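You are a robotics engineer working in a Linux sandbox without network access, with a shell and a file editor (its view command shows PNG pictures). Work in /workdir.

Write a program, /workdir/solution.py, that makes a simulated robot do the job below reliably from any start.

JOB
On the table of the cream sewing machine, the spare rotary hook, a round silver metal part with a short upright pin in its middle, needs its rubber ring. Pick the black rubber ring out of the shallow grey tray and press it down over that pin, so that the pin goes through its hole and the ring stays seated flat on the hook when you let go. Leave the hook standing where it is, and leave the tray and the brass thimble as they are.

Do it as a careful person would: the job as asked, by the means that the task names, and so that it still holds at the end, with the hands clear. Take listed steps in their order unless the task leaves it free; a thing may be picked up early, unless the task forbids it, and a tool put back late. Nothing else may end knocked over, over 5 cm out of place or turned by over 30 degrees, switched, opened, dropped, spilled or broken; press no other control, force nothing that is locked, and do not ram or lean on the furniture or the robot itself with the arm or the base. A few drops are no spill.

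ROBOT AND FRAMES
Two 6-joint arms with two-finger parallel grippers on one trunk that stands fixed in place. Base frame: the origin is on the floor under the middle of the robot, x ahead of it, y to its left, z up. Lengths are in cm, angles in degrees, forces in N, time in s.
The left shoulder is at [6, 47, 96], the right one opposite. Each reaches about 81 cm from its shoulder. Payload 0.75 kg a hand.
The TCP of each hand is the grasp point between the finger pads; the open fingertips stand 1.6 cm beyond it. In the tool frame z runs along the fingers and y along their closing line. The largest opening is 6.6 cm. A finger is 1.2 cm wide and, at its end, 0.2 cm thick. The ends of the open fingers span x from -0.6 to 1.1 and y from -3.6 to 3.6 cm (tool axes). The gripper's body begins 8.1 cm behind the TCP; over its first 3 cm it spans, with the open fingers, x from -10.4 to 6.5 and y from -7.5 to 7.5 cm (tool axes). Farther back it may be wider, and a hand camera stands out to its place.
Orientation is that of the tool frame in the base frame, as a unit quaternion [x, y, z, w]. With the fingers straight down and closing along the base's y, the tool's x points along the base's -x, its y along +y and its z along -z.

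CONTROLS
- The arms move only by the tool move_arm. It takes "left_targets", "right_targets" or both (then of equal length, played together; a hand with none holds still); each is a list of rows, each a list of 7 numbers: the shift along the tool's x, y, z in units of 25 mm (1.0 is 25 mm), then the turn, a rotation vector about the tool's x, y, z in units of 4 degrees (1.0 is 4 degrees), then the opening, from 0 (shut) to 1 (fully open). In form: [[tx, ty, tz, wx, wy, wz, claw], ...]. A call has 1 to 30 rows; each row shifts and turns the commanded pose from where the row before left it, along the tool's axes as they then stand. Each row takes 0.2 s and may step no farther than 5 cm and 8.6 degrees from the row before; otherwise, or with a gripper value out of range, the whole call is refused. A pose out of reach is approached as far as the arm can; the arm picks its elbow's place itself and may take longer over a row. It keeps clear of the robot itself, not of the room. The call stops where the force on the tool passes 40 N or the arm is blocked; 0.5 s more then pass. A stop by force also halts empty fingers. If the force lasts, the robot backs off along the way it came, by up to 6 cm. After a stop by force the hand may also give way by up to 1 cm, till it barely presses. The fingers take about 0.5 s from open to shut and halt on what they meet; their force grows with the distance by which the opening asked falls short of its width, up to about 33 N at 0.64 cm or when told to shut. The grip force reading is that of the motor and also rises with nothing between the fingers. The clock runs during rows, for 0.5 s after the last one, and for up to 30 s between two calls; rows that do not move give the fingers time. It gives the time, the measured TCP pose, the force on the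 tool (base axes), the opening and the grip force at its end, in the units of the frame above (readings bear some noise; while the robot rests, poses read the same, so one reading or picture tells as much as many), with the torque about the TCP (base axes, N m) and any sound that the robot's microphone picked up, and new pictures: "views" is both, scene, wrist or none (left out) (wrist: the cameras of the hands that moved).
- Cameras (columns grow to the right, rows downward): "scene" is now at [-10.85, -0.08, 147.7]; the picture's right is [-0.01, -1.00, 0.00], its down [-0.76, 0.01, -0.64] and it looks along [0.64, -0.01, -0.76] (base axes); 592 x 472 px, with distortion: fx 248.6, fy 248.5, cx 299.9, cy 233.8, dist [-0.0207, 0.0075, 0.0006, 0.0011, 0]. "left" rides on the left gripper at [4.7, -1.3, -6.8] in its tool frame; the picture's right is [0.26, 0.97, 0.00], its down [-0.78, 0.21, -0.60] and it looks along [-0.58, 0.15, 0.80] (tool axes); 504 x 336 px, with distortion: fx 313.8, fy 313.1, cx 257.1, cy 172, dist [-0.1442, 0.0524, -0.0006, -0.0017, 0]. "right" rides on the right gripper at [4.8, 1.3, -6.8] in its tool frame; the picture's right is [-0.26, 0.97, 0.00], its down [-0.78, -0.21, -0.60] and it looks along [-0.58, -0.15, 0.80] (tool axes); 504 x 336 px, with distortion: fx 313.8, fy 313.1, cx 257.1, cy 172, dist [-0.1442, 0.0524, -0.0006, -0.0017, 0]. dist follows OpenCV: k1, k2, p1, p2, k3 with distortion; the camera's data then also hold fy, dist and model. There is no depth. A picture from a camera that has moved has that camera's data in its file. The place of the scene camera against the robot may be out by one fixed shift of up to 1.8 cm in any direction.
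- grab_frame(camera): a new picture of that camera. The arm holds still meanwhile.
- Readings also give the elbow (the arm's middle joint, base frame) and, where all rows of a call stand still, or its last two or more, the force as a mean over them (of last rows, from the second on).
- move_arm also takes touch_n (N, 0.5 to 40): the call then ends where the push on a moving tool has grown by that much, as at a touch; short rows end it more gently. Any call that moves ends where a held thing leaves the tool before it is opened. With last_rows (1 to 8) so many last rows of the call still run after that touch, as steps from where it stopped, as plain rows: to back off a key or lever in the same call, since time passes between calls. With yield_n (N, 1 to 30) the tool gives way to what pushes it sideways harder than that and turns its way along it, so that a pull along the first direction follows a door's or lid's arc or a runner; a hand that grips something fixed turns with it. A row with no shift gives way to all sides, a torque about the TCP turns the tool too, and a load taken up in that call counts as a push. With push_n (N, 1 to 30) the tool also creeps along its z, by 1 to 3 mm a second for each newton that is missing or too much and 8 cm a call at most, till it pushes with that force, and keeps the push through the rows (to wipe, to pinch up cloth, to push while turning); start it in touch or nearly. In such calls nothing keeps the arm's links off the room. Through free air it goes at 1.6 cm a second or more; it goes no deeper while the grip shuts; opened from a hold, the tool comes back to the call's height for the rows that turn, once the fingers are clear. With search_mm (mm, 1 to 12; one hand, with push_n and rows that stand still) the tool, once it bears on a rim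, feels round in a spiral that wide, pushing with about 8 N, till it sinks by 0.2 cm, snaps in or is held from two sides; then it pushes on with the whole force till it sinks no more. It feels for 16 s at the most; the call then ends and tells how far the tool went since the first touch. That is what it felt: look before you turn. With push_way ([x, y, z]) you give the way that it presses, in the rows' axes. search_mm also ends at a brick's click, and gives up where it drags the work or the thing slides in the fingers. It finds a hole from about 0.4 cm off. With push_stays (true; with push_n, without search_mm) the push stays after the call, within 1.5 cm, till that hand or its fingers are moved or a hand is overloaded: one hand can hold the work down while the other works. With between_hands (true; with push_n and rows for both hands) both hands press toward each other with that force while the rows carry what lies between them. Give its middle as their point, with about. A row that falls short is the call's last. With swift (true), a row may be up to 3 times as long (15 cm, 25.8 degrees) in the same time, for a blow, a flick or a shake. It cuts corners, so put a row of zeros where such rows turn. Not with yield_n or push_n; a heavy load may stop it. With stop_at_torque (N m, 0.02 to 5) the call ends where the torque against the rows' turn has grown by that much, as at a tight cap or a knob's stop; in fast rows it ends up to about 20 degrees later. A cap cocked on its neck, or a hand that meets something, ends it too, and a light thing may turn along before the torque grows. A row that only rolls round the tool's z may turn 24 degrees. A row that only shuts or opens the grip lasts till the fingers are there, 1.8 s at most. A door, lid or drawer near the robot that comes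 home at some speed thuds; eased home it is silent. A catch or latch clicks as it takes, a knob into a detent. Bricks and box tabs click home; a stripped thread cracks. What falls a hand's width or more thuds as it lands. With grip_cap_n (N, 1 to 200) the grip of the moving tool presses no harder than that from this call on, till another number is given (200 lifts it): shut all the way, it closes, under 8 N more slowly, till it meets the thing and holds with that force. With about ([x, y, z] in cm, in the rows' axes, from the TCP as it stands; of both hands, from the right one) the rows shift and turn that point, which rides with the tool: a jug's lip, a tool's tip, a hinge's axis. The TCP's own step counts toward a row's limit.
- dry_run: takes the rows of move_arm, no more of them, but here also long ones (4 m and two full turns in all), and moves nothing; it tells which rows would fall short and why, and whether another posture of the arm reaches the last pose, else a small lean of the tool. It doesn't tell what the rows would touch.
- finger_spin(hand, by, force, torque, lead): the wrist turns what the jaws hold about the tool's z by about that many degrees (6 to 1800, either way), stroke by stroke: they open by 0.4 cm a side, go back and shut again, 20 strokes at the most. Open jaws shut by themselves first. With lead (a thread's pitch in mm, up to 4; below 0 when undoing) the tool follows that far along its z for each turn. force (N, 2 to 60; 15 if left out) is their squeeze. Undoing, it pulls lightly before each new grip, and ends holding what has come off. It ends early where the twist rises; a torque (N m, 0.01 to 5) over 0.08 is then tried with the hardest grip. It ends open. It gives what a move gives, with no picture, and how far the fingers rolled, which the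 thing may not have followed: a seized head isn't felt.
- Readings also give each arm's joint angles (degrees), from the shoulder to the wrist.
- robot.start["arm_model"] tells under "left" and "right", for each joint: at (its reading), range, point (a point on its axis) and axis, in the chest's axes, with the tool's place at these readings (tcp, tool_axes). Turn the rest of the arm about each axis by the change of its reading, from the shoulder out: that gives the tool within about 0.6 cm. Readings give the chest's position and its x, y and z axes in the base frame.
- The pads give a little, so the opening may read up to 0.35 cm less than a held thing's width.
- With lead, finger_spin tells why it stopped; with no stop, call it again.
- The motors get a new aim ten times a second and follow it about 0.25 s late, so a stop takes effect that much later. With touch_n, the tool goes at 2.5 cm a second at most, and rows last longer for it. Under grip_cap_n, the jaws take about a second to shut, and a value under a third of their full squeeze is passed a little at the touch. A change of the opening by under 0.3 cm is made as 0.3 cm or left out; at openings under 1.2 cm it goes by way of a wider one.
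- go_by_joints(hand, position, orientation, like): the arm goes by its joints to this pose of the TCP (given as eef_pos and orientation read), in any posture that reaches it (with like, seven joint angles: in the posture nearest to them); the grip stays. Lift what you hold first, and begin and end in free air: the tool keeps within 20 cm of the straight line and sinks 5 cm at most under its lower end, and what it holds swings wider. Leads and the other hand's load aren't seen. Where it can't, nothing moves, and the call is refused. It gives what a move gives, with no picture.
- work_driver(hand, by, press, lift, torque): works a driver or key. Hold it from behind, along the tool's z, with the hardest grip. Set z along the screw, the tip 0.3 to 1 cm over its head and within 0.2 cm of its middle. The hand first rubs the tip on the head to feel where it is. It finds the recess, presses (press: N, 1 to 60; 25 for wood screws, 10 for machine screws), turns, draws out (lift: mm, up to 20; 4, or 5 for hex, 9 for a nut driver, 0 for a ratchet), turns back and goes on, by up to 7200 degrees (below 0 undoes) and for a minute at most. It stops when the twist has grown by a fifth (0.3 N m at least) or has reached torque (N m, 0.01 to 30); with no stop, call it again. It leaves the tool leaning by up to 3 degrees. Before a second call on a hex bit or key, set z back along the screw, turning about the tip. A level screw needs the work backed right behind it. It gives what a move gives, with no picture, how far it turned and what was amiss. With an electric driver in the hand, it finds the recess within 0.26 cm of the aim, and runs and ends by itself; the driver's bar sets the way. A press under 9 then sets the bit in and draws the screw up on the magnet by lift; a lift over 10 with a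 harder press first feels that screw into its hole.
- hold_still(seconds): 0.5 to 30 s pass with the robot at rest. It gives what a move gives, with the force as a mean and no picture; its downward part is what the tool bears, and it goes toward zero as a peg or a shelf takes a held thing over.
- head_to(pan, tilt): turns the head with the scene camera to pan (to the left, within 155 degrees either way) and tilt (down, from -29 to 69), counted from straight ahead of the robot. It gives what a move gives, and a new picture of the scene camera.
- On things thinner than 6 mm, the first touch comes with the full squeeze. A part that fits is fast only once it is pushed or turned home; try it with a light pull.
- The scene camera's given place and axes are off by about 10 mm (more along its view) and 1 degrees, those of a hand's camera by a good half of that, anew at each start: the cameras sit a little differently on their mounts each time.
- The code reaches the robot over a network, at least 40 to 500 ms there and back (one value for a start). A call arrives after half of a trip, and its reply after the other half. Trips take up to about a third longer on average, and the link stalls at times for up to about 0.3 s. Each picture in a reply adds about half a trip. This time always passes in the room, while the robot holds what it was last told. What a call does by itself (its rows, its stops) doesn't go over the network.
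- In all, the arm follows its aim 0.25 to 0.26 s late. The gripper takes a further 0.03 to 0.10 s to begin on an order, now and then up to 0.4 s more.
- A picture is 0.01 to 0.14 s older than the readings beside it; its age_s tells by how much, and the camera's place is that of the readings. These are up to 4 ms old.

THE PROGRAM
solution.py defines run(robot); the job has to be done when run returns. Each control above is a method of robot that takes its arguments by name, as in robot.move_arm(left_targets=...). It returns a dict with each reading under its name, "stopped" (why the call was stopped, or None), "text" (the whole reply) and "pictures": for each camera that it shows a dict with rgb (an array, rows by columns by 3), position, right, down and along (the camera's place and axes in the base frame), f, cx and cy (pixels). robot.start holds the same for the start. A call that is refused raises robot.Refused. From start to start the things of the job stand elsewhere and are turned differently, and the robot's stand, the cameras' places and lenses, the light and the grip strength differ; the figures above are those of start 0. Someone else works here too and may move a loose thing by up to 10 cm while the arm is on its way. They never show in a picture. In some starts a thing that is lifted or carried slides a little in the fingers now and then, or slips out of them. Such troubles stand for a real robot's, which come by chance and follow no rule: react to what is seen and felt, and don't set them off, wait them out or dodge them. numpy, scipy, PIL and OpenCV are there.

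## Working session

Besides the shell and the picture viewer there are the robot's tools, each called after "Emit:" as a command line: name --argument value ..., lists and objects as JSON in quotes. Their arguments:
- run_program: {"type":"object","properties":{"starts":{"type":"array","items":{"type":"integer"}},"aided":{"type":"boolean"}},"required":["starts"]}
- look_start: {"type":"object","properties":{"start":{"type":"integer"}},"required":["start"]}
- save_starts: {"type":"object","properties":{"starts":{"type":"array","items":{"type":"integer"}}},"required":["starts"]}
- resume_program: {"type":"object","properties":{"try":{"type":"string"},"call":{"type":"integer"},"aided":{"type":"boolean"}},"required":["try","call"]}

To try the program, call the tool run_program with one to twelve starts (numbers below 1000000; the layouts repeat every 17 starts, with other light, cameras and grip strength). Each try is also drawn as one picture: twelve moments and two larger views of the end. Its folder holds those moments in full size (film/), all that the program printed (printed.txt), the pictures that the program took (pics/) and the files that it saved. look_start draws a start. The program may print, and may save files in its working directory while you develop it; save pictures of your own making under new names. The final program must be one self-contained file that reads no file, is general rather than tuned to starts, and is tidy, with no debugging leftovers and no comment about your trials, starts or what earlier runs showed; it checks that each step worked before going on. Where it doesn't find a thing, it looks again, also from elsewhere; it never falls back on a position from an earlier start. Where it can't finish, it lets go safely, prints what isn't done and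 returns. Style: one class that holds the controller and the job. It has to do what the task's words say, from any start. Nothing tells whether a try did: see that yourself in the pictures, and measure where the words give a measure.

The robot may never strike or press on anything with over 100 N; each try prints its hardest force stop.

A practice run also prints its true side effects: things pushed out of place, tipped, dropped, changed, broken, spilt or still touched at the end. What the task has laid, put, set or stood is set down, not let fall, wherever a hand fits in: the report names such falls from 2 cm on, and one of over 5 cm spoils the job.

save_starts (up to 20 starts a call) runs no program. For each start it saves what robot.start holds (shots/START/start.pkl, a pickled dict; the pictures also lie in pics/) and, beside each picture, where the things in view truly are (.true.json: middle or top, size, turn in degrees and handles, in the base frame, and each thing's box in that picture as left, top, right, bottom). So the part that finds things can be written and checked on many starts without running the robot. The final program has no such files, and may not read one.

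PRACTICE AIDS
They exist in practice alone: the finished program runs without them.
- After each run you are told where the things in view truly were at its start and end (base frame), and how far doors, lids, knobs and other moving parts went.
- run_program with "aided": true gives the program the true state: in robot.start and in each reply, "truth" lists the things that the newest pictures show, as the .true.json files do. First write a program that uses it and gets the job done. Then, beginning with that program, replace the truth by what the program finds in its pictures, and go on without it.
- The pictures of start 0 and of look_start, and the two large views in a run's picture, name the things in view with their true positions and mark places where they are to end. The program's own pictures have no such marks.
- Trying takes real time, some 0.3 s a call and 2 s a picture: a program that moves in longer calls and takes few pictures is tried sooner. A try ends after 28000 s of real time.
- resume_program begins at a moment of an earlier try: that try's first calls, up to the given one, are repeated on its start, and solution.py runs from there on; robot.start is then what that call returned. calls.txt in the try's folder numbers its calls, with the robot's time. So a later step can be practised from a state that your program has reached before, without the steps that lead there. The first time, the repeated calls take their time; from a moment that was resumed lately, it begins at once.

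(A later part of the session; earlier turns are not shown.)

```bash
cd /workdir && sed -n 1,450p solution.py
```

```text
"""Takes the rubber ring out of the tray and presses it down over the pin of the rotary hook.

The hand cameras measure ring, hook and fingertips by fitting edge models of them to the
pictures, so every fine move is made relative to the fingertips as they are seen.
Lengths are in cm; a pose is a pair of position and axes.
"""
import itertools

import cv2
import numpy as np
from scipy.spatial.transform import Rotation

UP = np.array([0.0, 0.0, 1.0])
LEVEL = np.eye(3)

SIDE = {"left": 1, "right": -1}
SHOULDER = {hand: np.array([6.0, 47.0 * side, 96.0]) for hand, side in SIDE.items()}
ARM_LENGTH = 60.6
WRIST_REACH = 55.5
HAND_LENGTH = 21.6
MAX_LEAN = np.radians(32)
FULL_REACH = ARM_LENGTH + HAND_LENGTH * np.sin(MAX_LEAN)
SIGHT_ANGLE = np.radians(29)  # between the fingers and the camera's line to their tips
FINGERTIPS = np.array([0.5, 0.0, 1.6])
FULL_OPENING = 6.6
NARROW_OPENING = 4.2
PINCH_OPENING = 2.1
FLOOR_GAP = 0.03
GRIP_FORCE = 14
CARRY_HEIGHT = 3.4
PRESS_DEPTH = 0.75
INWARD_AIM = 0.04  # the arm gives way outward when the ring brushes the pin

# The stops on the way down to the ring: height, step, and the miss allowed sideways and upward.
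DESCENT = ((2.0, 1.2, 1.0, 1.0), (0.8, 0.5, 0.45, 0.5), (0, 0.3, 0.33, 0.12))

# How far a joint trails its command when it runs down and up. Lifting the shoulder takes more
# the farther the arm is out.
JOINT_PLAY = np.radians([[-0.2, -0.85, -0.5, -0.3, -0.25, -0.25], [0.2, 0.45, 0.4, 0.3, 0.2, 0.25]])
JOINT_SAG = np.array([0, -0.025, 0, 0, 0, 0])

# Where a hand waits or surveys the table from: inward turn about the shoulder, radius, height.
PARKED = (34, 27, 98)
STATIONS = [(hand, station) for station in ((42, 34, 96), (60, 34, 96), (24, 32, 98), (50, 25, 94))
            for hand in SIDE]

# Profiles of the two round parts, as (radius, height, weight of that edge in a fit).
# The ring's origin is its centre, the hook's the middle of the face that the pin stands on.
PROFILE = {
    "ring": np.array([(1.37, -0.3, 0), (1.5, 0, 1), (1.37, 0.3, 1), (1.06, 0.3, 1), (0.93, 0, 1),
                      (1.06, -0.3, 0)]),
    "hook": np.array([(0, -1.6, 0), (1.6, -1.6, 0), (1.7, -0.48, 0.5), (1.47, 0, 1), (0.65, 0, 1),
                      (0.65, 1.01, 0.5), (0.55, 1.2, 1), (0, 1.2, 0)]),
}
RING_WIDTH = 3.0
RING_WALL = 0.75
RING_MEAN_RADIUS = 1.215
RING_HALF_HEIGHT = 0.3
MAX_RING_TILT = 18
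PIN_RADIUS = 0.65
PIN_HEIGHT = 1.2
OVER_PIN = PIN_HEIGHT + RING_HALF_HEIGHT
ROUGH_HEIGHT = {"ring": 73.6, "hook": 74.6}  # only sets the size at which a search begins
LEAD_SCORE = 0.62
SEEN_SCORE = 0.42
SAME_PLACE = 4  # how far two distant sightings of one thing may differ


# Geometry

def unit(vector):
    return vector / np.linalg.norm(vector, axis=-1, keepdims=True)


def turn(rotvec):
    return Rotation.from_rotvec(rotvec).as_matrix()


def twist(start, end):
    """Shift and rotation vector from one pose to another."""
    return np.r_[end[0] - start[0], Rotation.from_matrix(end[1] @ start[1].T).as_rotvec()]


def moved(pose, change):
    return pose[0] + change[:3], turn(change[3:]) @ pose[1]


def steps_for(change, length, degrees):
    """How many steps of at most that size a change of pose takes."""
    shift, angle = np.linalg.norm(change[:3]), np.degrees(np.linalg.norm(change[3:]))
    return int(max(shift / length, angle / degrees)) + 1


def attitude(heading, lean):
    """Tool axes with a level closing line and the fingers pointing down, leaning ahead."""
    return turn(UP * heading) @ np.diag([-1.0, 1.0, -1.0]) @ turn([0, -lean, 0])


def ahead(heading):
    return np.array([np.cos(heading), np.sin(heading), 0.0])


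def circle(radius):
    return radius * np.array([ahead(angle) for angle in np.linspace(0, 2 * np.pi, 60)])


def grid(values, dimensions):
    return np.array(list(itertools.product(values, repeat=dimensions)))


def apart(a, b):
    """Horizontal distance."""
    return np.linalg.norm((a - b)[:2])


def tilt(axes):
    return np.degrees(np.arccos(np.clip(axes[2, 2], -1, 1)))


def stretch(hand, position, axes):
    """Distance from shoulder to wrist with the fingertips at that pose."""
    return np.linalg.norm(position - HAND_LENGTH * axes[:, 2] - SHOULDER[hand])


# Pictures

def make_view(picture, position, axes):
    """A picture with its camera pose and, per pixel, how far the camera can see."""
    grey = np.sqrt(picture["rgb"].astype(np.float32).mean(2) + 8)
    return dict(picture, position=position, axes=axes, grey=grey, slopes={},
                bright=np.percentile(grey, 90), free=np.full_like(grey, 1e3))


def project(view, points):
    local = (points - view["position"]) @ view["axes"]
    depth = np.maximum(local[..., 2], 1.0)
    x, y = local[..., 0] / depth, local[..., 1] / depth
    k1, k2, p1, p2, k3 = view["dist"]
    r2 = np.minimum(x * x + y * y, 4.0)
    gain = 1 + r2 * (k1 + r2 * (k2 + r2 * k3))
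    u = x * gain + 2 * p1 * x * y + p2 * (r2 + 2 * x * x)
    v = y * gain + 2 * p2 * x * y + p1 * (r2 + 2 * y * y)
    return np.stack([view["f"] * u + view["cx"], view["fy"] * v + view["cy"]], -1)


def sight(view, pixel):
    matrix = np.array([[view["f"], 0, view["cx"]], [0, view["fy"], view["cy"]], [0, 0, 1]])
    plain = cv2.undistortPoints(np.array([[pixel]], float), matrix, np.array(view["dist"], float))
    return view["axes"] @ unit(np.append(plain, 1))


def sample(field, pixels, how=cv2.INTER_LINEAR):
    return cv2.remap(field, np.float32(pixels).reshape(-1, pixels.shape[-2], 2), None, how)


def slopes(view, blur):
    """Brightness gradients in units of the picture's grain, with soft shadows damped."""
    if blur not in view["slopes"]:
        grey = cv2.GaussianBlur(view["grey"], (0, 0), blur)
        slope = np.dstack([cv2.Sobel(grey, -1, 1, 0), cv2.Sobel(grey, -1, 0, 1)]) / 8
        slope -= 0.8 * cv2.GaussianBlur(slope, (0, 0), 3 * blur)
        view["slopes"][blur] = slope / (np.median(np.linalg.norm(slope, axis=2)) + 0.01 / blur)
    return view["slopes"][blur]


# Edge models: rows of point, tangent, way to the lighter side (zero: either side) and weight

def finger_corners(side, opening, back):
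    """The four corners of a finger's cross-section so far back from its tip."""
    at_tip = np.array([(-0.49, 0, 0), (0.49, 0, 0), (0.49, 0.19, 0), (-0.49, 0.19, 0)])
    taper = np.array([(-0.353, 0.097, -1), (0.3, 0.097, -1), (0.205, 0.432, -1), (-0.2, 0.432, -1)])
    return (at_tip + back * taper + [0, opening / 2, 0]) * [1, side, 1]


def finger_edges(opening):
    rows = []
    for side in (-1, 1):
        tip, shaft = finger_corners(side, opening, 0), finger_corners(side, opening, 2)
        for start, end, lighter in ((tip[0], shaft[0], (-1, -side, 0)),
                                    (tip[0], tip[1], (0, -side, 1)),
                                    (tip[2], shaft[2], (1, side, 0))):
            rows += [np.r_[point, unit(end - start), lighter, 1]
                     for point in np.linspace(start, end, 16)[1:-1]]
    return np.array(rows)


def in_solid(profile, points):
    radius, height = np.hypot(points[..., 0], points[..., 1]), points[..., 2]
    inside = np.zeros(radius.shape, bool)
    for (r0, z0), (r1, z1) in zip(profile, np.roll(profile, -1, 0)):
        if z0 != z1:
            wall = r0 + (height - z0) * (r1 - r0) / (z1 - z0)
            inside ^= ((z0 > height) != (z1 > height)) & (radius < wall)
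    return inside


def part_edges(part, eye, density=32):
    """The edges of a part that show from the eye, all in the part's own frame."""
    profile = PROFILE[part][:, :2]
    walls = np.roll(profile, -1, 0) - profile
    bearing, span = np.arctan2(eye[1], eye[0]), np.hypot(*eye[:2])
    rows = []
    for k, (radius, height, weight) in enumerate(PROFILE[part]):
        if not weight:
            continue
        angles = bearing + np.linspace(0, 2 * np.pi, int(density * max(radius, 1)), endpoint=False)
        outward = np.c_[np.cos(angles), np.sin(angles), 0 * angles]
        points = radius * outward + height * UP
        normals = np.array([unit(dz * outward - dr * UP) for dr, dz in walls[[k - 1, k]]])
        facing = ((eye - points) * normals).sum(2) > 0
        weights, lighter = weight * facing.any(0), 0 * points
        if part == "ring":
            # Darker than what lies behind it, lightest on top; its underside is lost in shadow.
            contour, crest = facing[0] != facing[1], unit(normals.sum(0))
            lighter = np.where(contour[:, None], crest, outward * (RING_MEAN_RADIUS - radius))
            lit = contour & (((eye - points) * crest).sum(1) < 0.6 * span)
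            weights = weights * (np.where(contour, 1, 0.7) if height > 0 else lit)
        rows.append(np.c_[points, np.cross(UP, outward), lighter, weights][weights > 0])
        if walls[k, 0] == 0:
            for side in (-1, 1):
                flank = radius * ahead(bearing + side * np.arccos(min(1, radius / span)))
                rows += [np.r_[flank + (height + share * walls[k, 1]) * UP, UP, 0, 0, 0, weight]
                         for share in np.linspace(0.1, 0.9, density // 4)]
    edges = np.vstack(rows)
    rays = edges[:, None, :3] + unit(eye - edges[:, None, :3]) * np.linspace(0.03, 3, 40)[:, None]
    return edges[~in_solid(profile, rays).any(1)]


def outline(view, edges, pose):
    """Pixels of the edges, and their normals, polarities and weights."""
    points, tangents, lighter = (edges[:, i:i + 3] @ pose[1].T for i in (0, 3, 6))
    pixels = project(view, pose[0] + points)
    normals = unit((project(view, pose[0] + points + 0.01 * tangents) - pixels)[:, ::-1] * [1, -1])
    signs = np.sign(((project(view, pose[0] + points + 0.01 * lighter) - pixels) * normals).sum(1))
    return [np.float32(values) for values in (pixels, normals, signs, edges[:, 9])]


def hide_behind_fingers(view, tips, opening):
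    for side in (-1, 1):
        corners = np.vstack([finger_corners(side, opening, back) for back in (0, 2, 4, 6.5)])
        hull = cv2.convexHull(np.int32(project(view, tips[0] + corners @ tips[1].T)))
        cv2.fillConvexPoly(view["free"], hull, 0)
        cv2.polylines(view["free"], [hull], True, 0, 5)


def behind(view, part, pose):
    """The view with what the ring, or the hook's pin, covers marked as hidden."""
    if part == "ring":
        size, balls = RING_HALF_HEIGHT, circle(RING_MEAN_RADIUS)
    else:
        size, balls = PIN_RADIUS, [share * PIN_HEIGHT * UP for share in (0.6, 0.8, 1)]
    cover = view["free"].copy()
    for ball in pose[0] + balls @ pose[1].T:
        distance = np.linalg.norm(ball - view["position"])
        centre = np.int32(project(view, ball)).tolist()
        cv2.circle(cover, centre, int(size * view["f"] / distance) + 4, distance - 0.8, -1)
    return dict(view, free=np.minimum(view["free"], cover))


# Fitting

def across_and_along(slope, normals, signs):
    across = slope[..., 0] * normals[:, 0] + slope[..., 1] * normals[:, 1]
    along = slope[..., 0] * normals[:, 1] - slope[..., 1] * normals[:, 0]
    return np.where(signs == 0, np.abs(across), across * signs), np.abs(along)


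def agreement(slope, normals, signs):
    """Near 1 on an edge that runs as the model's does, near 0 on average elsewhere."""
    across, along = across_and_along(slope, normals, signs)
    return (np.maximum(across, 0) ** 2 - along ** 2) / (across ** 2 + along ** 2 + 2)


def strength(slope, normals, signs):
    across, along = across_and_along(slope, normals, signs)
    return np.log1p(np.maximum(across - along, 0))


def fit(view, model, pose, stages):
    """Score and refined pose of a model. A stage is a blur and spreads in pixels and degrees."""
    random = np.random.default_rng(0)
    for blur, spread, degrees in stages:
        slope, ray = slopes(view, blur), pose[0] - view["position"]
        edges = model(-ray @ pose[1])
        pixels, normals, signs, weights = outline(view, edges, pose)
        distances = np.linalg.norm(ray + edges[:, :3] @ pose[1].T, axis=1)
        shown = weights * (sample(view["free"], pixels, cv2.INTER_NEAREST)[0] > distances)
        sideways = np.cross(ray, view["axes"][:, 1]) / view["f"]
        moves = np.zeros((5, 6))
        moves[:3, :3] = sideways, np.cross(unit(ray), sideways), ray / np.linalg.norm(pixels.std(0))
        moves[3:, 3:] = pose[1].T[:2] * np.radians(degrees)
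        moves[:3] *= [[spread], [spread], [min(spread, 0.08 * np.linalg.norm(pixels.std(0)))]]
        flow = np.array([outline(view, edges, moved(pose, m / 20))[0] - pixels for m in moves]) * 20
        best = np.zeros((1, 5), np.float32)
        for k in range(7):
            trials = np.repeat(best, 600 // len(best) if k else 3000, 0)
            trials += random.standard_normal(trials.shape, np.float32) / 2 ** k
            trials = np.vstack([best, trials])
            shifted = pixels + np.tensordot(trials, flow, 1)
            merit = strength(sample(slope, shifted), normals, signs) @ shown
            best = trials[np.argsort(-merit, kind="stable")[:20 - 3 * k]]
        pose = moved(pose, best[0] @ moves)
    score = agreement(sample(slope, outline(view, edges, pose)[0]), normals, signs)[0] @ shown
    return score / max(shown.sum(), weights.sum() / 2), pose


def scan(view, part, height, around=None, tile=42):
    """The places at about that height, near a pixel if given, that look most like the part."""
    rows, columns = view["grey"].shape
    hits = []
    for middle in itertools.product(range(tile // 2, columns, tile), range(tile // 2, rows, tile)):
        ray = sight(view, middle)
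        distance = (height - view["position"][2]) / min(ray[2], -1e-3)
        if ray[2] > -0.3 or not 5 < distance < 60:
            continue
        if around is not None and np.linalg.norm(around - middle) > 0.25 * view["f"] + tile / 2:
            continue
        stride = 1 if distance > 20 else 2
        centres = grid(range(-tile // 2, tile // 2, stride), 2) + middle
        pose = view["position"] + ray * distance, LEVEL
        pixels, normals, signs, weights = outline(view, part_edges(part, -ray * distance, 14), pose)
        options = []
        for scale in (0.86, 0.93, 1, 1.07, 1.15):
            trials = np.float32(centres)[:, None] + np.float32((pixels - middle) * scale)
            scores = agreement(sample(slopes(view, 0.8 * stride), trials), normals, signs) @ weights
            place = view["position"] + sight(view, centres[scores.argmax()]) * distance / scale
            options.append((scores.max() / weights.sum(), place))
        hits.append(max(options, key=lambda hit: hit[0]))
    return [place for _, place in sorted(hits, key=lambda hit: -hit[0])[:8]]


def plausible(view, part, pose):
    """Rules out brass, a part seen edge-on, one that leans too much and a ring that is not dark."""
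    middle = project(view, pose[0] + grid((-0.6, 0, 0.6), 3))
    red, _, blue = sample(view["rgb"], middle)[0].T + 10.0
    if np.median(red / blue) > 1.6 or unit(view["position"] - pose[0]) @ pose[1][:, 2] < 0.3:
        return False
    if part == "hook":
        return tilt(pose[1]) < 14
    top = project(view, pose[0] + (circle(RING_MEAN_RADIUS) + RING_HALF_HEIGHT * UP) @ pose[1].T)
    return tilt(pose[1]) < 62 and np.median(sample(view["grey"], top)) < 0.84 * view["bright"]


def seeds(view, part, expected, leaning):
    """Poses from which to begin a fit, each with the coarse stages that it needs."""
    if expected is None:
        return [((place, LEVEL), []) for place in scan(view, part, ROUGH_HEIGHT[part])]
    places = scan(view, part, expected[0][2], project(view, expected[0]))
    poses = [(expected, []), (expected, [(2.4, 8, 2)])] + [((place, LEVEL), []) for place in places]
    if part == "ring":
        hinge = unit(np.cross(expected[0] - view["position"], UP))
        poses += [((expected[0], turn(hinge * np.radians(degrees))), [(1.6, 4, 8)])
                  for degrees in (-30, -15, 0, 15, 30)]
    if leaning:
        poses += [((place, turn(ahead(bearing) * np.radians(38))), [(2.4, 12, 8), (1.6, 4, 6)])
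                  for place in [expected[0]] + places[:3]
                  for bearing in np.radians(range(0, 360, 45))]
    return poses


def sightings(view, part, expected=None, leaning=False):
    """Scores and poses of what may be the part, near a pose or anywhere, likeliest first."""
    found = []
    for seed, stages in seeds(view, part, expected, leaning):
        score, (place, axes) = fit(view, lambda eye: part_edges(part, eye), seed,
                                   stages + [(0.8, 2, 4), (0.8, 0.4, 1)])
        slack = 1 + 0.12 * np.linalg.norm(place - view["position"])
        if expected is None:
            near, askew = abs(place[2] - ROUGH_HEIGHT[part]) < slack, 0
        else:
            near = np.linalg.norm(place - expected[0]) < 1.6 * slack
            askew = min(tilt(axes), tilt(expected[1].T @ axes), 16)
        if near and plausible(view, part, (place, axes)):
            found.append((0.005 * askew - score, score, (place, axes)))
    return [sighting[1:] for sighting in sorted(found, key=lambda sighting: sighting[0])]


def glimpses(view, part):
    """Scores and places of what may be the part, seen from too far to tell its height."""
    eye = view["position"]
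    return [(score, eye + (place - eye) * (ROUGH_HEIGHT[part] - eye[2]) / (place - eye)[2])
            for score, (place, _) in sightings(view, part)]


def weight_near(place, leads):
    """The highest score among the leads that point to about that place."""
    return max([0] + [score for score, other in leads if apart(place, other) < SAME_PLACE])


def add_leads(view, leads):
    """Adds what a view shows to each part's leads. Earlier ones at the same place lend support."""
    found = {part: glimpses(view, part) for part in {"ring", *leads}}
    for part, earlier in list(leads.items()):
        for score, place in found[part]:
            if part == "hook" and weight_near(place, found["ring"]) > 0.5:
                score -= 0.2  # from afar the ring passes for a faint hook
            if min(apart(place, shoulder) for shoulder in SHOULDER.values()) < FULL_REACH:
                support = max(weight_near(place, earlier) - 0.38, 0)
                leads[part] = leads[part] + [(score + support, place)]


def clutter(view, centre, bearing):
    """How strongly edges show where a finger would stand beside the ring."""
    fan = [radius * ahead(bearing + np.radians(degrees))
           for radius in np.linspace(2, 2.9, 10) for degrees in range(-30, 31, 5)]
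    slope = sample(slopes(view, 1.6), project(view, centre + fan))
    return np.log(np.maximum(np.linalg.norm(slope, axis=2) / 3, 1)).mean()


class RingFitter:
    """Controls both arms and does the job."""

    def __init__(self, robot):
        self.robot = robot
        self.state = robot.start
        self.command = {hand: self.tcp(hand) for hand in SIDE}
        self.opening = {hand: FULL_OPENING for hand in SIDE}
        self.play = {hand: JOINT_PLAY.copy() for hand in SIDE}
        self.skew = {hand: (0, LEVEL) for hand in SIDE}  # true against read tool axes, with a count
        self.mount = {hand: self.given_mount(hand) for hand in SIDE}
        self.seen = {}
        self.false_leads = {"ring": [], "hook": []}
        self.hand, self.lean = None, 0.0
        self.held = None  # the ring's pose between the fingertips
        self.rest = None  # where it was first taken from
        self.pinch = 0  # 0: gripped across; 1 or -1: by its left or right wall
        self.tried_grips = []

    # Readings

    def tcp(self, hand):
        return (np.array(self.state[hand + "_eef_pos"], float),
                Rotation.from_quat(self.state[hand + "_orientation"]).as_matrix())

    def tips(self, hand):
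        position, axes = self.tcp(hand)
        return position + axes @ FINGERTIPS, axes @ self.skew[hand][1]

    def width(self, hand):
        return self.state[hand + "_gripper_width"]

    def joints(self, hand):
        return np.radians(np.delete(self.state[hand + "_joint angles"], 2))

    def jacobian(self, hand, joints):
        model = self.robot.start["arm_model"][hand]
        axes, points, start = (np.delete(model[key], 2, 0) for key in ("axis", "point", "at"))
        rotation, shift, hinges = np.eye(3), np.zeros(3), []
        for axis, point, angle in zip(axes, points, joints - np.radians(start)):
            hinges.append((rotation @ axis, rotation @ point + shift))
```

```bash
cd /workdir && sed -n 451,900p solution.py
```

```text
            swing = turn(axis * angle)
            rotation, shift = rotation @ swing, rotation @ (point - swing @ point) + shift
        tcp = rotation @ model["tcp"] + shift
        return np.array([np.r_[np.cross(axis, tcp - point), axis] for axis, point in hinges]).T

    # Motion

    def send(self, hand, poses, **options):
        """Commands TCP poses one after the other. Tells whether the robot ran them to the end."""
        rows, at = [], self.command[hand]
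        for pose in poses:
            way = twist(at, pose)
            count = steps_for(way, 4.8, 8.2)
            for step in [way / count] * count:
                rows.append([*(step[:3] @ at[1] / 2.5), *(np.degrees(step[3:] @ at[1]) / 4),
                             self.opening[hand] / FULL_OPENING])
                at = moved(at, step)
        for first in range(0, len(rows), 30):
            targets = {hand + "_targets": np.array(rows[first:first + 30]).tolist()}
            try:
                self.state = self.robot.move_arm(**targets, **options)
                stopped = self.state["stopped"]
            except self.robot.Refused:
                stopped = True
            if stopped:
                self.command[hand] = self.tcp(hand)
                return False
        self.command[hand] = at
        return True

    def lag(self, hand):
        """How far each joint trails its command."""
        way, joints = twist(self.tcp(hand), self.command[hand]), self.joints(hand)
        rough = np.linalg.solve(self.jacobian(hand, joints), way)
        return np.linalg.solve(self.jacobian(hand, joints + rough / 2), way)

    def move(self, hand, position, axes, step=2.5, within=0.5, tries=3, may_touch=False):
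        """Takes the fingertips straight to a pose, leading each joint by the play it has shown."""
        axes = axes @ self.skew[hand][1].T
        goal = position - axes @ FINGERTIPS, axes
        low, high = self.play[hand]
        if stretch(hand, position, axes) > ARM_LENGTH - 1:
            return False
        for _ in range(tries):
            here, joints, lag = self.tcp(hand), self.joints(hand), self.lag(hand)
            way = twist(here, goal)
            shares = np.sin(np.linspace(0, np.pi / 2, int(1.6 * steps_for(way, step, 6)) + 2))
            poses = []
            for before, share in zip(shares, shares[1:]):
                change = np.linalg.solve(self.jacobian(hand, joints), way * (share - before))
                joints = joints + change
                sag = JOINT_SAG * joints
                lag = np.clip(lag + 30 * change, low + sag, high)
                lead = self.jacobian(hand, joints + lag / 2) @ lag
                poses.append(moved(moved(here, way * share), lead))
            ran = self.send(hand, poses + poses[-1:] * 2)
            error = np.linalg.norm(self.tips(hand)[0] - position)
            if ran and error > 2:
                # The robot fell short and now counts from where it got to.
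                self.command[hand] = moved(self.tcp(hand), twist(goal, poses[-1]))
            elif ran and not may_touch:
                found = np.clip(self.lag(hand), JOINT_PLAY[0] + sag - 0.025, JOINT_PLAY[1] + 0.025)
                rising, falling = lag >= high, lag <= low + sag
                np.copyto(low, np.minimum(found - sag, high - 0.002), where=falling)
                np.copyto(high, np.maximum(found, low + 0.002), where=rising)
            if error < within or self.dropped():
                break
        return error < within

    def set_jaws(self, opening):
        self.opening[self.hand] = opening
        self.send(self.hand, [self.command[self.hand]] * 4, grip_cap_n=GRIP_FORCE)

    def rise(self, hand, height):
        for _ in range(3):
            position, axes = self.tips(hand)
            if position[2] < height - 0.35 and not self.dropped():
                self.move(hand, np.r_[position[:2], height], axes, step=1.2, tries=1)

    def go_to_station(self, hand, station):
        degrees, radius, height = station
        heading = -SIDE[hand] * np.radians(degrees)
        self.rise(hand, ROUGH_HEIGHT["hook"] + 6)
        self.opening[hand] = FULL_OPENING
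        position = np.r_[SHOULDER[hand][:2], height] + radius * ahead(heading)
        self.move(hand, position, attitude(heading, np.radians(-5)), step=4, within=2)

    def heading(self, point):
        way = point - SHOULDER[self.hand]
        return np.arctan2(way[1], way[0])

    def above(self, point, height, swivel=0.0, slope=None):
        """The fingertips' pose so high over a point, drawn back enough to keep it in view."""
        heading = self.heading(point) + swivel
        slope = np.tan(self.lean + np.radians(10)) if slope is None else slope
        return point + height * (UP - slope * ahead(heading)), attitude(heading, self.lean)

    # Seeing

    def given_mount(self, hand):
        """Score and pose of the hand's camera relative to the fingertips, as the robot gives it."""
        picture, (position, axes) = self.robot.start["pictures"][hand], self.tips(hand)
        camera_axes = np.array([picture["right"], picture["down"], picture["along"]]).T
        return 0.0, (picture["position"] - position) @ axes, axes.T @ camera_axes

    def look(self, hand):
        """Takes a picture. The clearest sight of the fingertips yet tells where the camera sits."""
        picture, opening = self.robot.grab_frame(camera=hand)["pictures"][hand], self.width(hand)
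        known, eye, camera_axes = self.mount[hand]
        if opening > FULL_OPENING - 0.2:
            view = make_view(picture, eye, camera_axes)
            score, (offset, _) = fit(view, lambda _: finger_edges(opening), (np.zeros(3), LEVEL),
                                     [(4, 18, 0), (2.4, 4, 0), (1.6, 1, 0)])
            if score > max(known, SEEN_SCORE):
                eye = eye - offset
                self.mount[hand] = score, eye, camera_axes
        position, axes = self.tips(hand)
        view = make_view(picture, position + axes @ eye, axes @ camera_axes)
        hide_behind_fingers(view, (position, axes), opening)
        return view

    def measure(self, part, view=None, within=np.inf):
        """Measures a part near where it should be, and forgets it if it does not show there."""
        view = view or self.look(self.hand)
        expected = self.seen.pop(part)
        for other, pose in self.seen.items():
            view = behind(view, other, pose)
        found = sightings(view, part, expected)
        if part == "ring" and self.held is None and all(score < LEAD_SCORE for score, _ in found):
            found = sightings(view, part, expected, leaning=True)
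        for score, pose in found:
            if score > SEEN_SCORE and np.linalg.norm(pose[0] - expected[0]) < within:
                self.seen[part] = pose
                return True
        return False

    def level_by(self, part):
        """A part that lies flat shows how far the hand truly tilts against its reading."""
        count = self.skew[self.hand][0]
        (place, part_axes), (position, axes) = self.seen[part], self.tips(self.hand)
        if tilt(part_axes) < (6 if count else 14):
            fix = turn(np.cross(part_axes[:, 2], UP) / min(count + 1, 3))
            self.skew[self.hand] = count + 1, self.tcp(self.hand)[1].T @ fix @ axes
            self.seen[part] = position + fix @ (place - position), fix @ part_axes

    def best_lead(self, part, leads):
        """Merit and place of a part's best lead; one that came to nothing before counts less."""
        failed = self.false_leads[part]
        ranked = [(score - 0.2 * sum(apart(place, other) < SAME_PLACE for other in failed), place)
                  for score, place in leads[part] if score > SEEN_SCORE]
        return max(ranked, key=lambda lead: lead[0], default=(0, None))

    def survey(self):
        """Looks over the table, from more stations if need be, for a lead on each missing part."""
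        leads = {part: [] for part in PROFILE if part not in self.seen}
        if leads and self.hand:
            self.go_to_station(self.hand, PARKED)
            self.hand = None
        for hand, station in STATIONS:
            if all(self.best_lead(part, leads)[0] > LEAD_SCORE for part in leads):
                break
            self.go_to_station(hand, station)
            add_leads(self.look(hand), leads)
        for part in leads:
            _, place = self.best_lead(part, leads)
            if place is not None:
                self.seen[part] = place, LEVEL
        return len(self.seen) == len(PROFILE)

    def look_down_at(self, part, height, slope=None):
        """Measures a part from so high above; if it does not show, looks again from one side."""
        expected = self.seen.pop(part)
        for swivel in (0, SIDE[self.hand] * np.pi / 4):
            if self.move(self.hand, *self.above(expected[0], height, swivel, slope), within=1):
                self.seen[part] = expected
                if self.measure(part):
                    return True
        return False

    def inspect(self, part):
        """Confirms and measures a part from ever closer."""
        lead = self.seen[part][0]
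        self.rise(self.hand, lead[2] + 5)
        self.opening[self.hand] = FULL_OPENING
        for height, slope in ((12, 1), (7, None), (4, None)):
            if not self.look_down_at(part, height, slope):
                self.false_leads[part].append(lead)
                return False
            if slope is None:
                self.level_by(part)
        self.set_lean()
        return True

    # The job

    def lean_for(self, hand):
        """How far the fingers must lean ahead to reach every place without stretching the arm."""
        places = [place for place, _ in self.seen.values()] + [self.rest]
        farthest = max(apart(place, SHOULDER[hand]) for place in places if place is not None)
        return np.arcsin(np.clip((farthest - WRIST_REACH) / HAND_LENGTH, -1, 1))

    def set_lean(self):
        self.lean = np.clip(self.lean_for(self.hand), 0, MAX_LEAN)

    def choose_hand(self):
        if self.hand is None or self.lean_for(self.hand) > MAX_LEAN:
            self.hand, other = sorted(SIDE, key=self.lean_for)
            self.go_to_station(other, PARKED)
        self.set_lean()

    def grip_width(self):
        return RING_WALL if self.pinch else RING_WIDTH

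    def holding(self):
        return self.held is not None and self.width(self.hand) > 0.55 * self.grip_width()

    def dropped(self):
        return self.held is not None and not self.holding()

    def grip_pose(self, height, swivel, pinch):
        """A leaning fingertip stands on its rear corner, so the ring has to sit nearer to that."""
        centre, share = self.seen["ring"][0], np.sin(self.lean)
        offset = [0.6 * share, pinch * RING_MEAN_RADIUS, 0.49 * share + FLOOR_GAP]
        spot = centre - RING_HALF_HEIGHT * UP + turn(UP * (self.heading(centre) + swivel)) @ offset
        return self.above(spot, height, swivel)

    def choose_grip(self):
        """The swivel and pinch with which the fingers find room and meet the ring level."""
        view, (centre, ring_axes) = self.look(self.hand), self.seen["ring"]

        def drawback(grip):
            (swivel, pinch), (position, axes) = grip, self.grip_pose(0, *grip)
            crowding = sum(clutter(view, centre, self.heading(centre) + swivel + side * np.pi / 2)
                           for side in ([pinch] if pinch else [-1, 1]))
            slant = axes[:, 1] @ ring_axes[:, 2]
            too_far = stretch(self.hand, position, axes) > ARM_LENGTH - 2
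            failures = sum(np.allclose(grip, tried, atol=0.25) for tried in self.tried_grips)
            effort = 0.2 * abs(swivel) + 0.12 * abs(pinch)
            return crowding + 10 * slant ** 2 + too_far + 0.3 * failures + effort

        # Only a ring that has gone astray is pinched, to be put back where there is room.
        astray = self.rest is not None and all(apart(centre, place) > RING_MEAN_RADIUS
                                               for place in (self.rest, self.seen["hook"][0]))
        pinches = (0, -1, 1) if astray else (0,)
        return min(itertools.product(np.radians(range(-90, 91, 10)), pinches), key=drawback)

    def straddle(self):
        """Comes down with a finger on either side of the ring or its wall, looking at each step."""
        grip = self.choose_grip()
        self.tried_grips.append(grip)
        self.pinch = grip[1]
        self.opening[self.hand] = PINCH_OPENING if self.pinch else NARROW_OPENING
        for height, step, aside, above in DESCENT:
            for _ in range(3):
                pose = self.grip_pose(height, *grip)
                self.move(self.hand, *pose, step, tries=1, may_touch=not height)
                if not self.measure("ring"):
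                    return False
                if height > 1:
                    self.level_by("ring")
                miss = self.tips(self.hand)[0] - self.grip_pose(height, *grip)[0]
                if np.linalg.norm(miss[:2]) < aside and miss[2] < above:
                    break
            else:
                # A ring that leans on something can be caught higher up.
                return tilt(self.seen["ring"][1]) > 10 and np.linalg.norm(miss) < 1.2
        return True

    def grip(self):
        """Closes the fingers, and lets go again unless their opening fits the ring."""
        self.set_jaws(0)
        if not -0.33 < self.width(self.hand) - self.grip_width() < 0.2:
            self.let_go()
            return False
        if self.rest is None:
            self.rest = self.seen["ring"][0]
        self.tried_grips.clear()
        self.note_hold()
        return True

    def note_hold(self):
        (position, axes), ring = self.tips(self.hand), self.seen["ring"]
        self.held = (ring[0] - position) @ axes, axes.T @ ring[1]

    def bring(self, place, **options):
        """Takes the held ring's centre to a place, and tells whether it is still held."""
        if self.holding():
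            axes = attitude(self.heading(place), self.lean)
            self.move(self.hand, place - axes @ self.held[0], axes, **options)
            position, axes = self.tips(self.hand)
            self.seen["ring"] = position + axes @ self.held[0], axes @ self.held[1]
        return self.holding()

    def over_hook(self, height, beyond=-INWARD_AIM):
        face = self.seen["hook"][0]
        return face + height * UP + beyond * ahead(self.heading(face))

    def gap(self):
        """How far the ring still is above its seat."""
        return self.seen["ring"][0][2] - self.seen["hook"][0][2] - RING_HALF_HEIGHT

    def carry(self, place, may_touch=False, **options):
        """Brings the ring to a place and measures it there, and the hook too until they meet."""
        if not self.bring(place, may_touch=may_touch, **options):
            return False
        view, reckoned = self.look(self.hand), self.seen["ring"]
        if not self.measure("ring", view, within=1):
            self.seen["ring"] = reckoned
            return may_touch
        self.note_hold()
        return may_touch or self.measure("hook", view)

    def approach(self):
        """Carries the ring low over the table to where it does not hide the hook."""
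        self.rise(self.hand, self.over_hook(OVER_PIN + 0.8)[2])
        height, angle = OVER_PIN + 1.1, self.lean + SIGHT_ANGLE
        beyond = (2.3 - height * np.sin(angle)) / np.cos(angle)
        return self.carry(self.over_hook(height, beyond), step=1.5)

    def askew(self):
        return tilt(self.seen["ring"][1]) > MAX_RING_TILT

    def thread(self):
        """Centres the ring on the pin and lowers it to its seat; if it strays, begins again."""
        for tolerance in (0.15, 0.18, 0.22, 0.26, 0.3):
            for margin, slack in ((0.65, np.inf), (0.25, 0), (-0.15, 0.12)):
                place = self.over_hook(OVER_PIN + margin)
                if self.askew() or not self.carry(place, may_touch=margin < 0, step=0.5, tries=1):
                    return False
                if apart(self.seen["ring"][0], self.over_hook(0)) > tolerance + slack:
                    break
            else:
                seat = self.over_hook(RING_HALF_HEIGHT)
                for enough in (0.4, 0.8):
                    if not self.carry(seat, may_touch=True, step=0.3, tries=1):
                        return False
                    if self.gap() < enough:
                        return True
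        return False

    def press(self):
        """Presses by commanding the soft shoulder joint below the seat, then takes the load off."""
        swing = self.jacobian(self.hand, self.joints(self.hand))[:, 1]
        push, relief = -PRESS_DEPTH - max(self.gap(), 0), PRESS_DEPTH + 0.7
        for lift, shares in ((push, (0.3, 0.7, 1, 1, 1)), (relief, (0.5, 1))):
            start, way = self.command[self.hand], swing * lift / swing[2]
            self.send(self.hand, [moved(start, share * way) for share in shares])

    def let_go(self):
        """Opens only a little, since fingertips that touch something drag it along."""
        self.set_jaws(PINCH_OPENING if self.pinch else RING_WIDTH + 0.7)
        self.held = None
        self.rise(self.hand, self.tips(self.hand)[0][2] + 2.5)

    def put_back(self):
        """Sets a ring that is still held down where it lay, or notes where it fell, and lets go."""
        if self.holding():
            self.rise(self.hand, self.rest[2] + CARRY_HEIGHT)
            self.bring(self.rest + CARRY_HEIGHT * UP, step=1.5)
            self.bring(self.rest + 0.3 * UP, step=0.5, tries=1, may_touch=True)
            self.seen["ring"] = self.rest, LEVEL
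        if self.dropped():
            self.seen["ring"] = np.r_[self.tips(self.hand)[0][:2], self.rest[2]], LEVEL
        if self.held is not None:
            self.let_go()

    def seated(self):
        """Looks whether the ring lies flat, round the pin, at the height of the hook's face."""
        seat = self.over_hook(RING_HALF_HEIGHT, 0)
        for height in (3, 5):
            self.seen["ring"] = seat, LEVEL
            if (self.look_down_at("ring", height) and apart(self.seen["ring"][0], seat) < 1.5
                    and abs(self.gap()) < 0.75 and tilt(self.seen["ring"][1]) < 8):
                return True
        return False

    def attempt(self):
        """Goes through the job once. Gives None when it is done, else what went wrong."""
        hook_measured_by = self.hand if "hook" in self.seen else None
        if not self.survey():
            missing = " and the ".join(part for part in PROFILE if part not in self.seen)
            return f"the {missing} could not be found"
        self.choose_hand()
        for part in ("ring",) if self.hand == hook_measured_by else ("hook", "ring"):
            if not self.inspect(part):
                return f"the {part} could not be made out from close by"
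        if not (self.straddle() and self.grip()):
            return "the ring could not be gripped"
        if self.pinch or self.askew():
            return "the ring could not be gripped squarely"
        if not (self.approach() and self.thread()):
            return "the ring could not be brought over the pin"
        self.press()
        self.let_go()
        return None if self.seated() else "the ring is not seen to lie flat on the hook"

    def run(self, attempts=8):
        for _ in range(attempts):
            trouble = self.attempt()
            self.put_back()
            if trouble is None:
                break
        if self.hand:
            self.go_to_station(self.hand, PARKED)
        print(f"Not done: {trouble}." if trouble else "Done: the ring is seated on the hook.")


def run(robot):
    RingFitter(robot).run()
```

```bash
cd /workdir && python3 - <<'E'
import cv2, numpy as np
d='runs/024_start204/pics/'
names=['025','027','030','032','035','037','041','050','052','055','061','078']
ims=[]
for n in names:
    im=cv2.imread(d+n+'_right.png'); cv2.putText(im,n,(5,20),0,0.7,(0,0,255),2); ims.append(im)
cv2.imwrite('dev/m204.png',np.vstack([np.hstack(ims[i:i+3]) for i in range(0,12,3)]))
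E
for s in $(seq 200 211); do echo $s $(wc -l < runs/024_start$s/calls.txt) $(tail -1 runs/024_start$s/calls.txt) $(cat runs/024_start$s/printed.txt); done; cat dev/build.sh; cat dev/inject.py; cat dev/wrap.py
```

```text
200 52 52 97.5 s move_arm Done: the ring is seated on the hook.
201 47 47 92.1 s move_arm Done: the ring is seated on the hook.
202 46 46 107.9 s move_arm Done: the ring is seated on the hook.
203 50 50 90.4 s move_arm Done: the ring is seated on the hook.
204 64 64 112.1 s move_arm Done: the ring is seated on the hook.
205 44 44 77.2 s move_arm Done: the ring is seated on the hook.
206 47 47 86.4 s move_arm Done: the ring is seated on the hook.
207 42 42 77.9 s move_arm Done: the ring is seated on the hook.
208 54 54 91.0 s move_arm Done: the ring is seated on the hook.
209 46 46 99.2 s move_arm Done: the ring is seated on the hook.
210 50 50 92.3 s move_arm Done: the ring is seated on the hook.
211 43 43 73.7 s move_arm Done: the ring is seated on the hook.
#!/bin/sh
cd /workdir/dev; if [ "$1" = final ]; then cp core.py ../solution.py; else cat core.py wrap.py $@ > ../solution.py; fi; python -m py_compile ../solution.py; rm -rf ../__pycache__

EXTRA = False
CASES = {'by rim': ('tray', (-3.1, 1), .5), 'on rim in': ('tray', (-4.1, -2), 1), 'on rim out': ('tray', (-5.7, 2), 1), 'corner': ('tray', (-3.0, 5.4), .5),
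         'by hook': ('hook', (0, 3.5), -.6), 'on hook': ('hook', (2.4, 0), .9), 'far rim': ('tray', (0, -5.6), .5), 'behind hook': ('hook', (3.6, 0), -.6)}
ORDER = ['corner', 'on rim out', 'on rim in']
def place(j, name):
    ref, off, h = CASES[name]
    if not j.survey(): return False
    j.choose_hand()
    for part in ('hook', 'ring'):
        if not j.inspect(part): return False
    shift = j.seen['ring'][0] - j.T['tyre']['centre']
    if not (j.straddle() and j.grip()): return False
    p = np.array(j.T[ref]['centre']) + shift
    if ref == 'hook':
        p = j.seen['hook'][0] - .2 * UP; a = j.heading(p); p = p + off[0] * ahead(a) + off[1] * ahead(a + np.pi / 2) + h * UP
    else: p = p + [off[0], off[1] * SIDE[j.hand], h]
    j.rise(j.hand, j.over_hook(2.4)[2]); j.bring(np.r_[p[:2], j.over_hook(2.4)[2]]); j.bring(p, step=.5, tries=1, may_touch=True)
    if not j.holding(): return False
    j.let_go(); j.seen['ring'] = np.r_[p[:2] + [-1.5, 1], j.rest[2]], LEVEL; j.look(j.hand)
    return True
def run(robot):
    j = Logged(robot); j.truth(); names = list(CASES)
    k = int(abs(robot.start['left_eef_pos'][0]) * 100) % len(names)
    try:
        for name in ORDER or (names[k:] + names[:k])[:4]:
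            say('CASE', name)
            if not any(place(j, name) or j.put_back() for _ in range(2)): print('could not place', j.brief); break
            r = dict(j.T['tyre']); j.brief.clear(); n = len(LOG); say('RECOVER', name)
            print(name, r['centre'], r['tilt'], end=' -> '); j.run(5)
            print('   ', n, j.T['tyre']['centre'], j.T['hook']['centre'][:2], j.T['tray']['centre'][:2], *j.brief); j.brief.clear()
    finally:
        pickle.dump((LOG, j.moves), open('log.pkl', 'wb')); open('trace.txt', 'w').write('\n'.join(LINES) + '\n')


# ---- development logging ----
import pickle, sys, time
np.set_printoptions(precision=2, suppress=True, linewidth=220)
_sightings = sightings
EXTRA = False; LOG = []; LINES = []
def say(*a): LINES.append(' '.join(str(x) for x in a))
def sightings(view, part, expected=None, **k):
    f = _sightings(view, part, expected, **k)
    LOG[-1]['fits'].append((part, expected, f))
    if f:
        other = [s for s, p in f if np.linalg.norm(project(view, p[0]) - project(view, f[0][1][0])) > 12]
        say(f'     {part} {f[0][0]:.2f} (other {max(other + [0]):.2f})', f[0][1][0], np.degrees(f[0][1][1][:2, 2]).round(1))
    else: say('    ', part, 'none')
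    return f
class Logged(RingFitter):
    T = {}; moves = []; brief = []
    def truth(s):
        for t in s.state.get('truth', []):
            for k in ('tyre', 'hook', 'tray', 'thimble'):
                if k in t['name']: s.T[k] = t
        return f"| ring {s.T['tyre']['centre']} {s.T['tyre']['tilt']} hook {s.T['hook']['centre'][:2]} tray {s.T.get('tray', {}).get('centre', [])[:2]}" if 'tyre' in s.T and 'hook' in s.T else ''
    def send(s, hand, poses, **o):
        q0 = s.joints(hand)
        ok = super().send(hand, poses, **o)
        fr = sys._getframe(1); names = []
        goal = fr.f_locals.get('position') if fr.f_code.co_name == 'move' else None
        s.moves.append((hand, q0, s.joints(hand), s.lag(hand), fr.f_locals.get('lag'), fr.f_locals.get('may_touch', True), ok, s.state[hand + '_contact_force'], s.tcp(hand)))
        while fr.f_code.co_name not in ('attempt', 'run'): names.append(fr.f_code.co_name); fr = fr.f_back
        F = np.array(s.state[hand + '_contact_force'])
        say(s.state['time_s'], hand[0], '.'.join(n for n in names[::-1] if n != 'move'), s.tips(hand)[0], '' if goal is None else f'err {s.tips(hand)[0] - goal}', 'lag', np.degrees(s.lag(hand)).round(1), f'F {np.linalg.norm(F):.0f} {F[2]:.0f} w {s.width(hand)}', s.state['stopped'] or '', s.state.get('sound', ''))
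        if s.state['stopped']: s.brief.append('STOP:' + names[-1] + '.' + names[0 + (len(names) > 2)] + ':' + str(s.state['stopped']).split(': ')[-1][:30])
        if names[-1] in ('press', 'let_go') and EXTRA: k = dict(s.seen); 'ring' in k and s.measure('ring'); s.seen = k
        return ok
    def look(s, hand):
        v = super().look(hand)
        LINES[-1] += s.truth()
        LOG.append(dict(view={k: x for k, x in v.items() if k not in ('grey', 'slopes', 'free')}, tips=s.tips(hand), width=s.width(hand), fits=[], T=dict(s.T), t=s.state['time_s'], tag=sys._getframe(2).f_code.co_name))
        return v
    def measure(s, part, view=None, **k):
        ok = super().measure(part, view, **k)
        LOG[-1]['tag'] = tag = sys._getframe(1 + (sys._getframe(1).f_code.co_name == 'look_down_at')).f_code.co_name
        if not ok: s.brief.append('LOST:' + tag + ':' + part)
        if ok and tag in ('carry', 'seated', 'send') and (part == 'hook' or s.gap() < 1):
            say('     ring-hook', s.seen['ring'][0] - s.seen['hook'][0], 'true', np.array(s.T['tyre']['centre']) - s.T['hook']['centre'] - .2 * UP if s.T else '')
        if ok and part == 'ring' and tag in ('carry', 'straddle', 'send'):
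            p, R = s.tips(s.hand); LINES[-1] += f" in hand {(s.seen['ring'][0] - p) @ R} corner %.2f" % ((p + R[:, 0] * .49)[2] - s.seen['ring'][0][2] + .3)
        return ok
    def choose_grip(s):
        g = super().choose_grip(); say('     grip', np.degrees(g[0]), g[1])
        if any(g): s.brief.append('G%d,%d' % (round(np.degrees(g[0])), g[1]))
        return g
    def attempt(s):
        r = super().attempt(); say('ATTEMPT', r, s.hand, np.degrees(s.lean)); s.brief.append(f'[{str(r).replace("the ", "").replace("could not be", "not")}]'); return r
def run(robot):
    j = Logged(robot)
    try: j.run(4)
    finally:
        pickle.dump((LOG, j.moves), open('log.pkl', 'wb')); open('trace.txt', 'w').write('\n'.join(LINES) + '\n')
        print(j.hand, 'mount %.2f' % j.mount[j.hand or 'left'][0], round(np.degrees(j.lean)), 'Fmax %.0f' % max(np.linalg.norm(m[7]) for m in j.moves), *j.brief)
```

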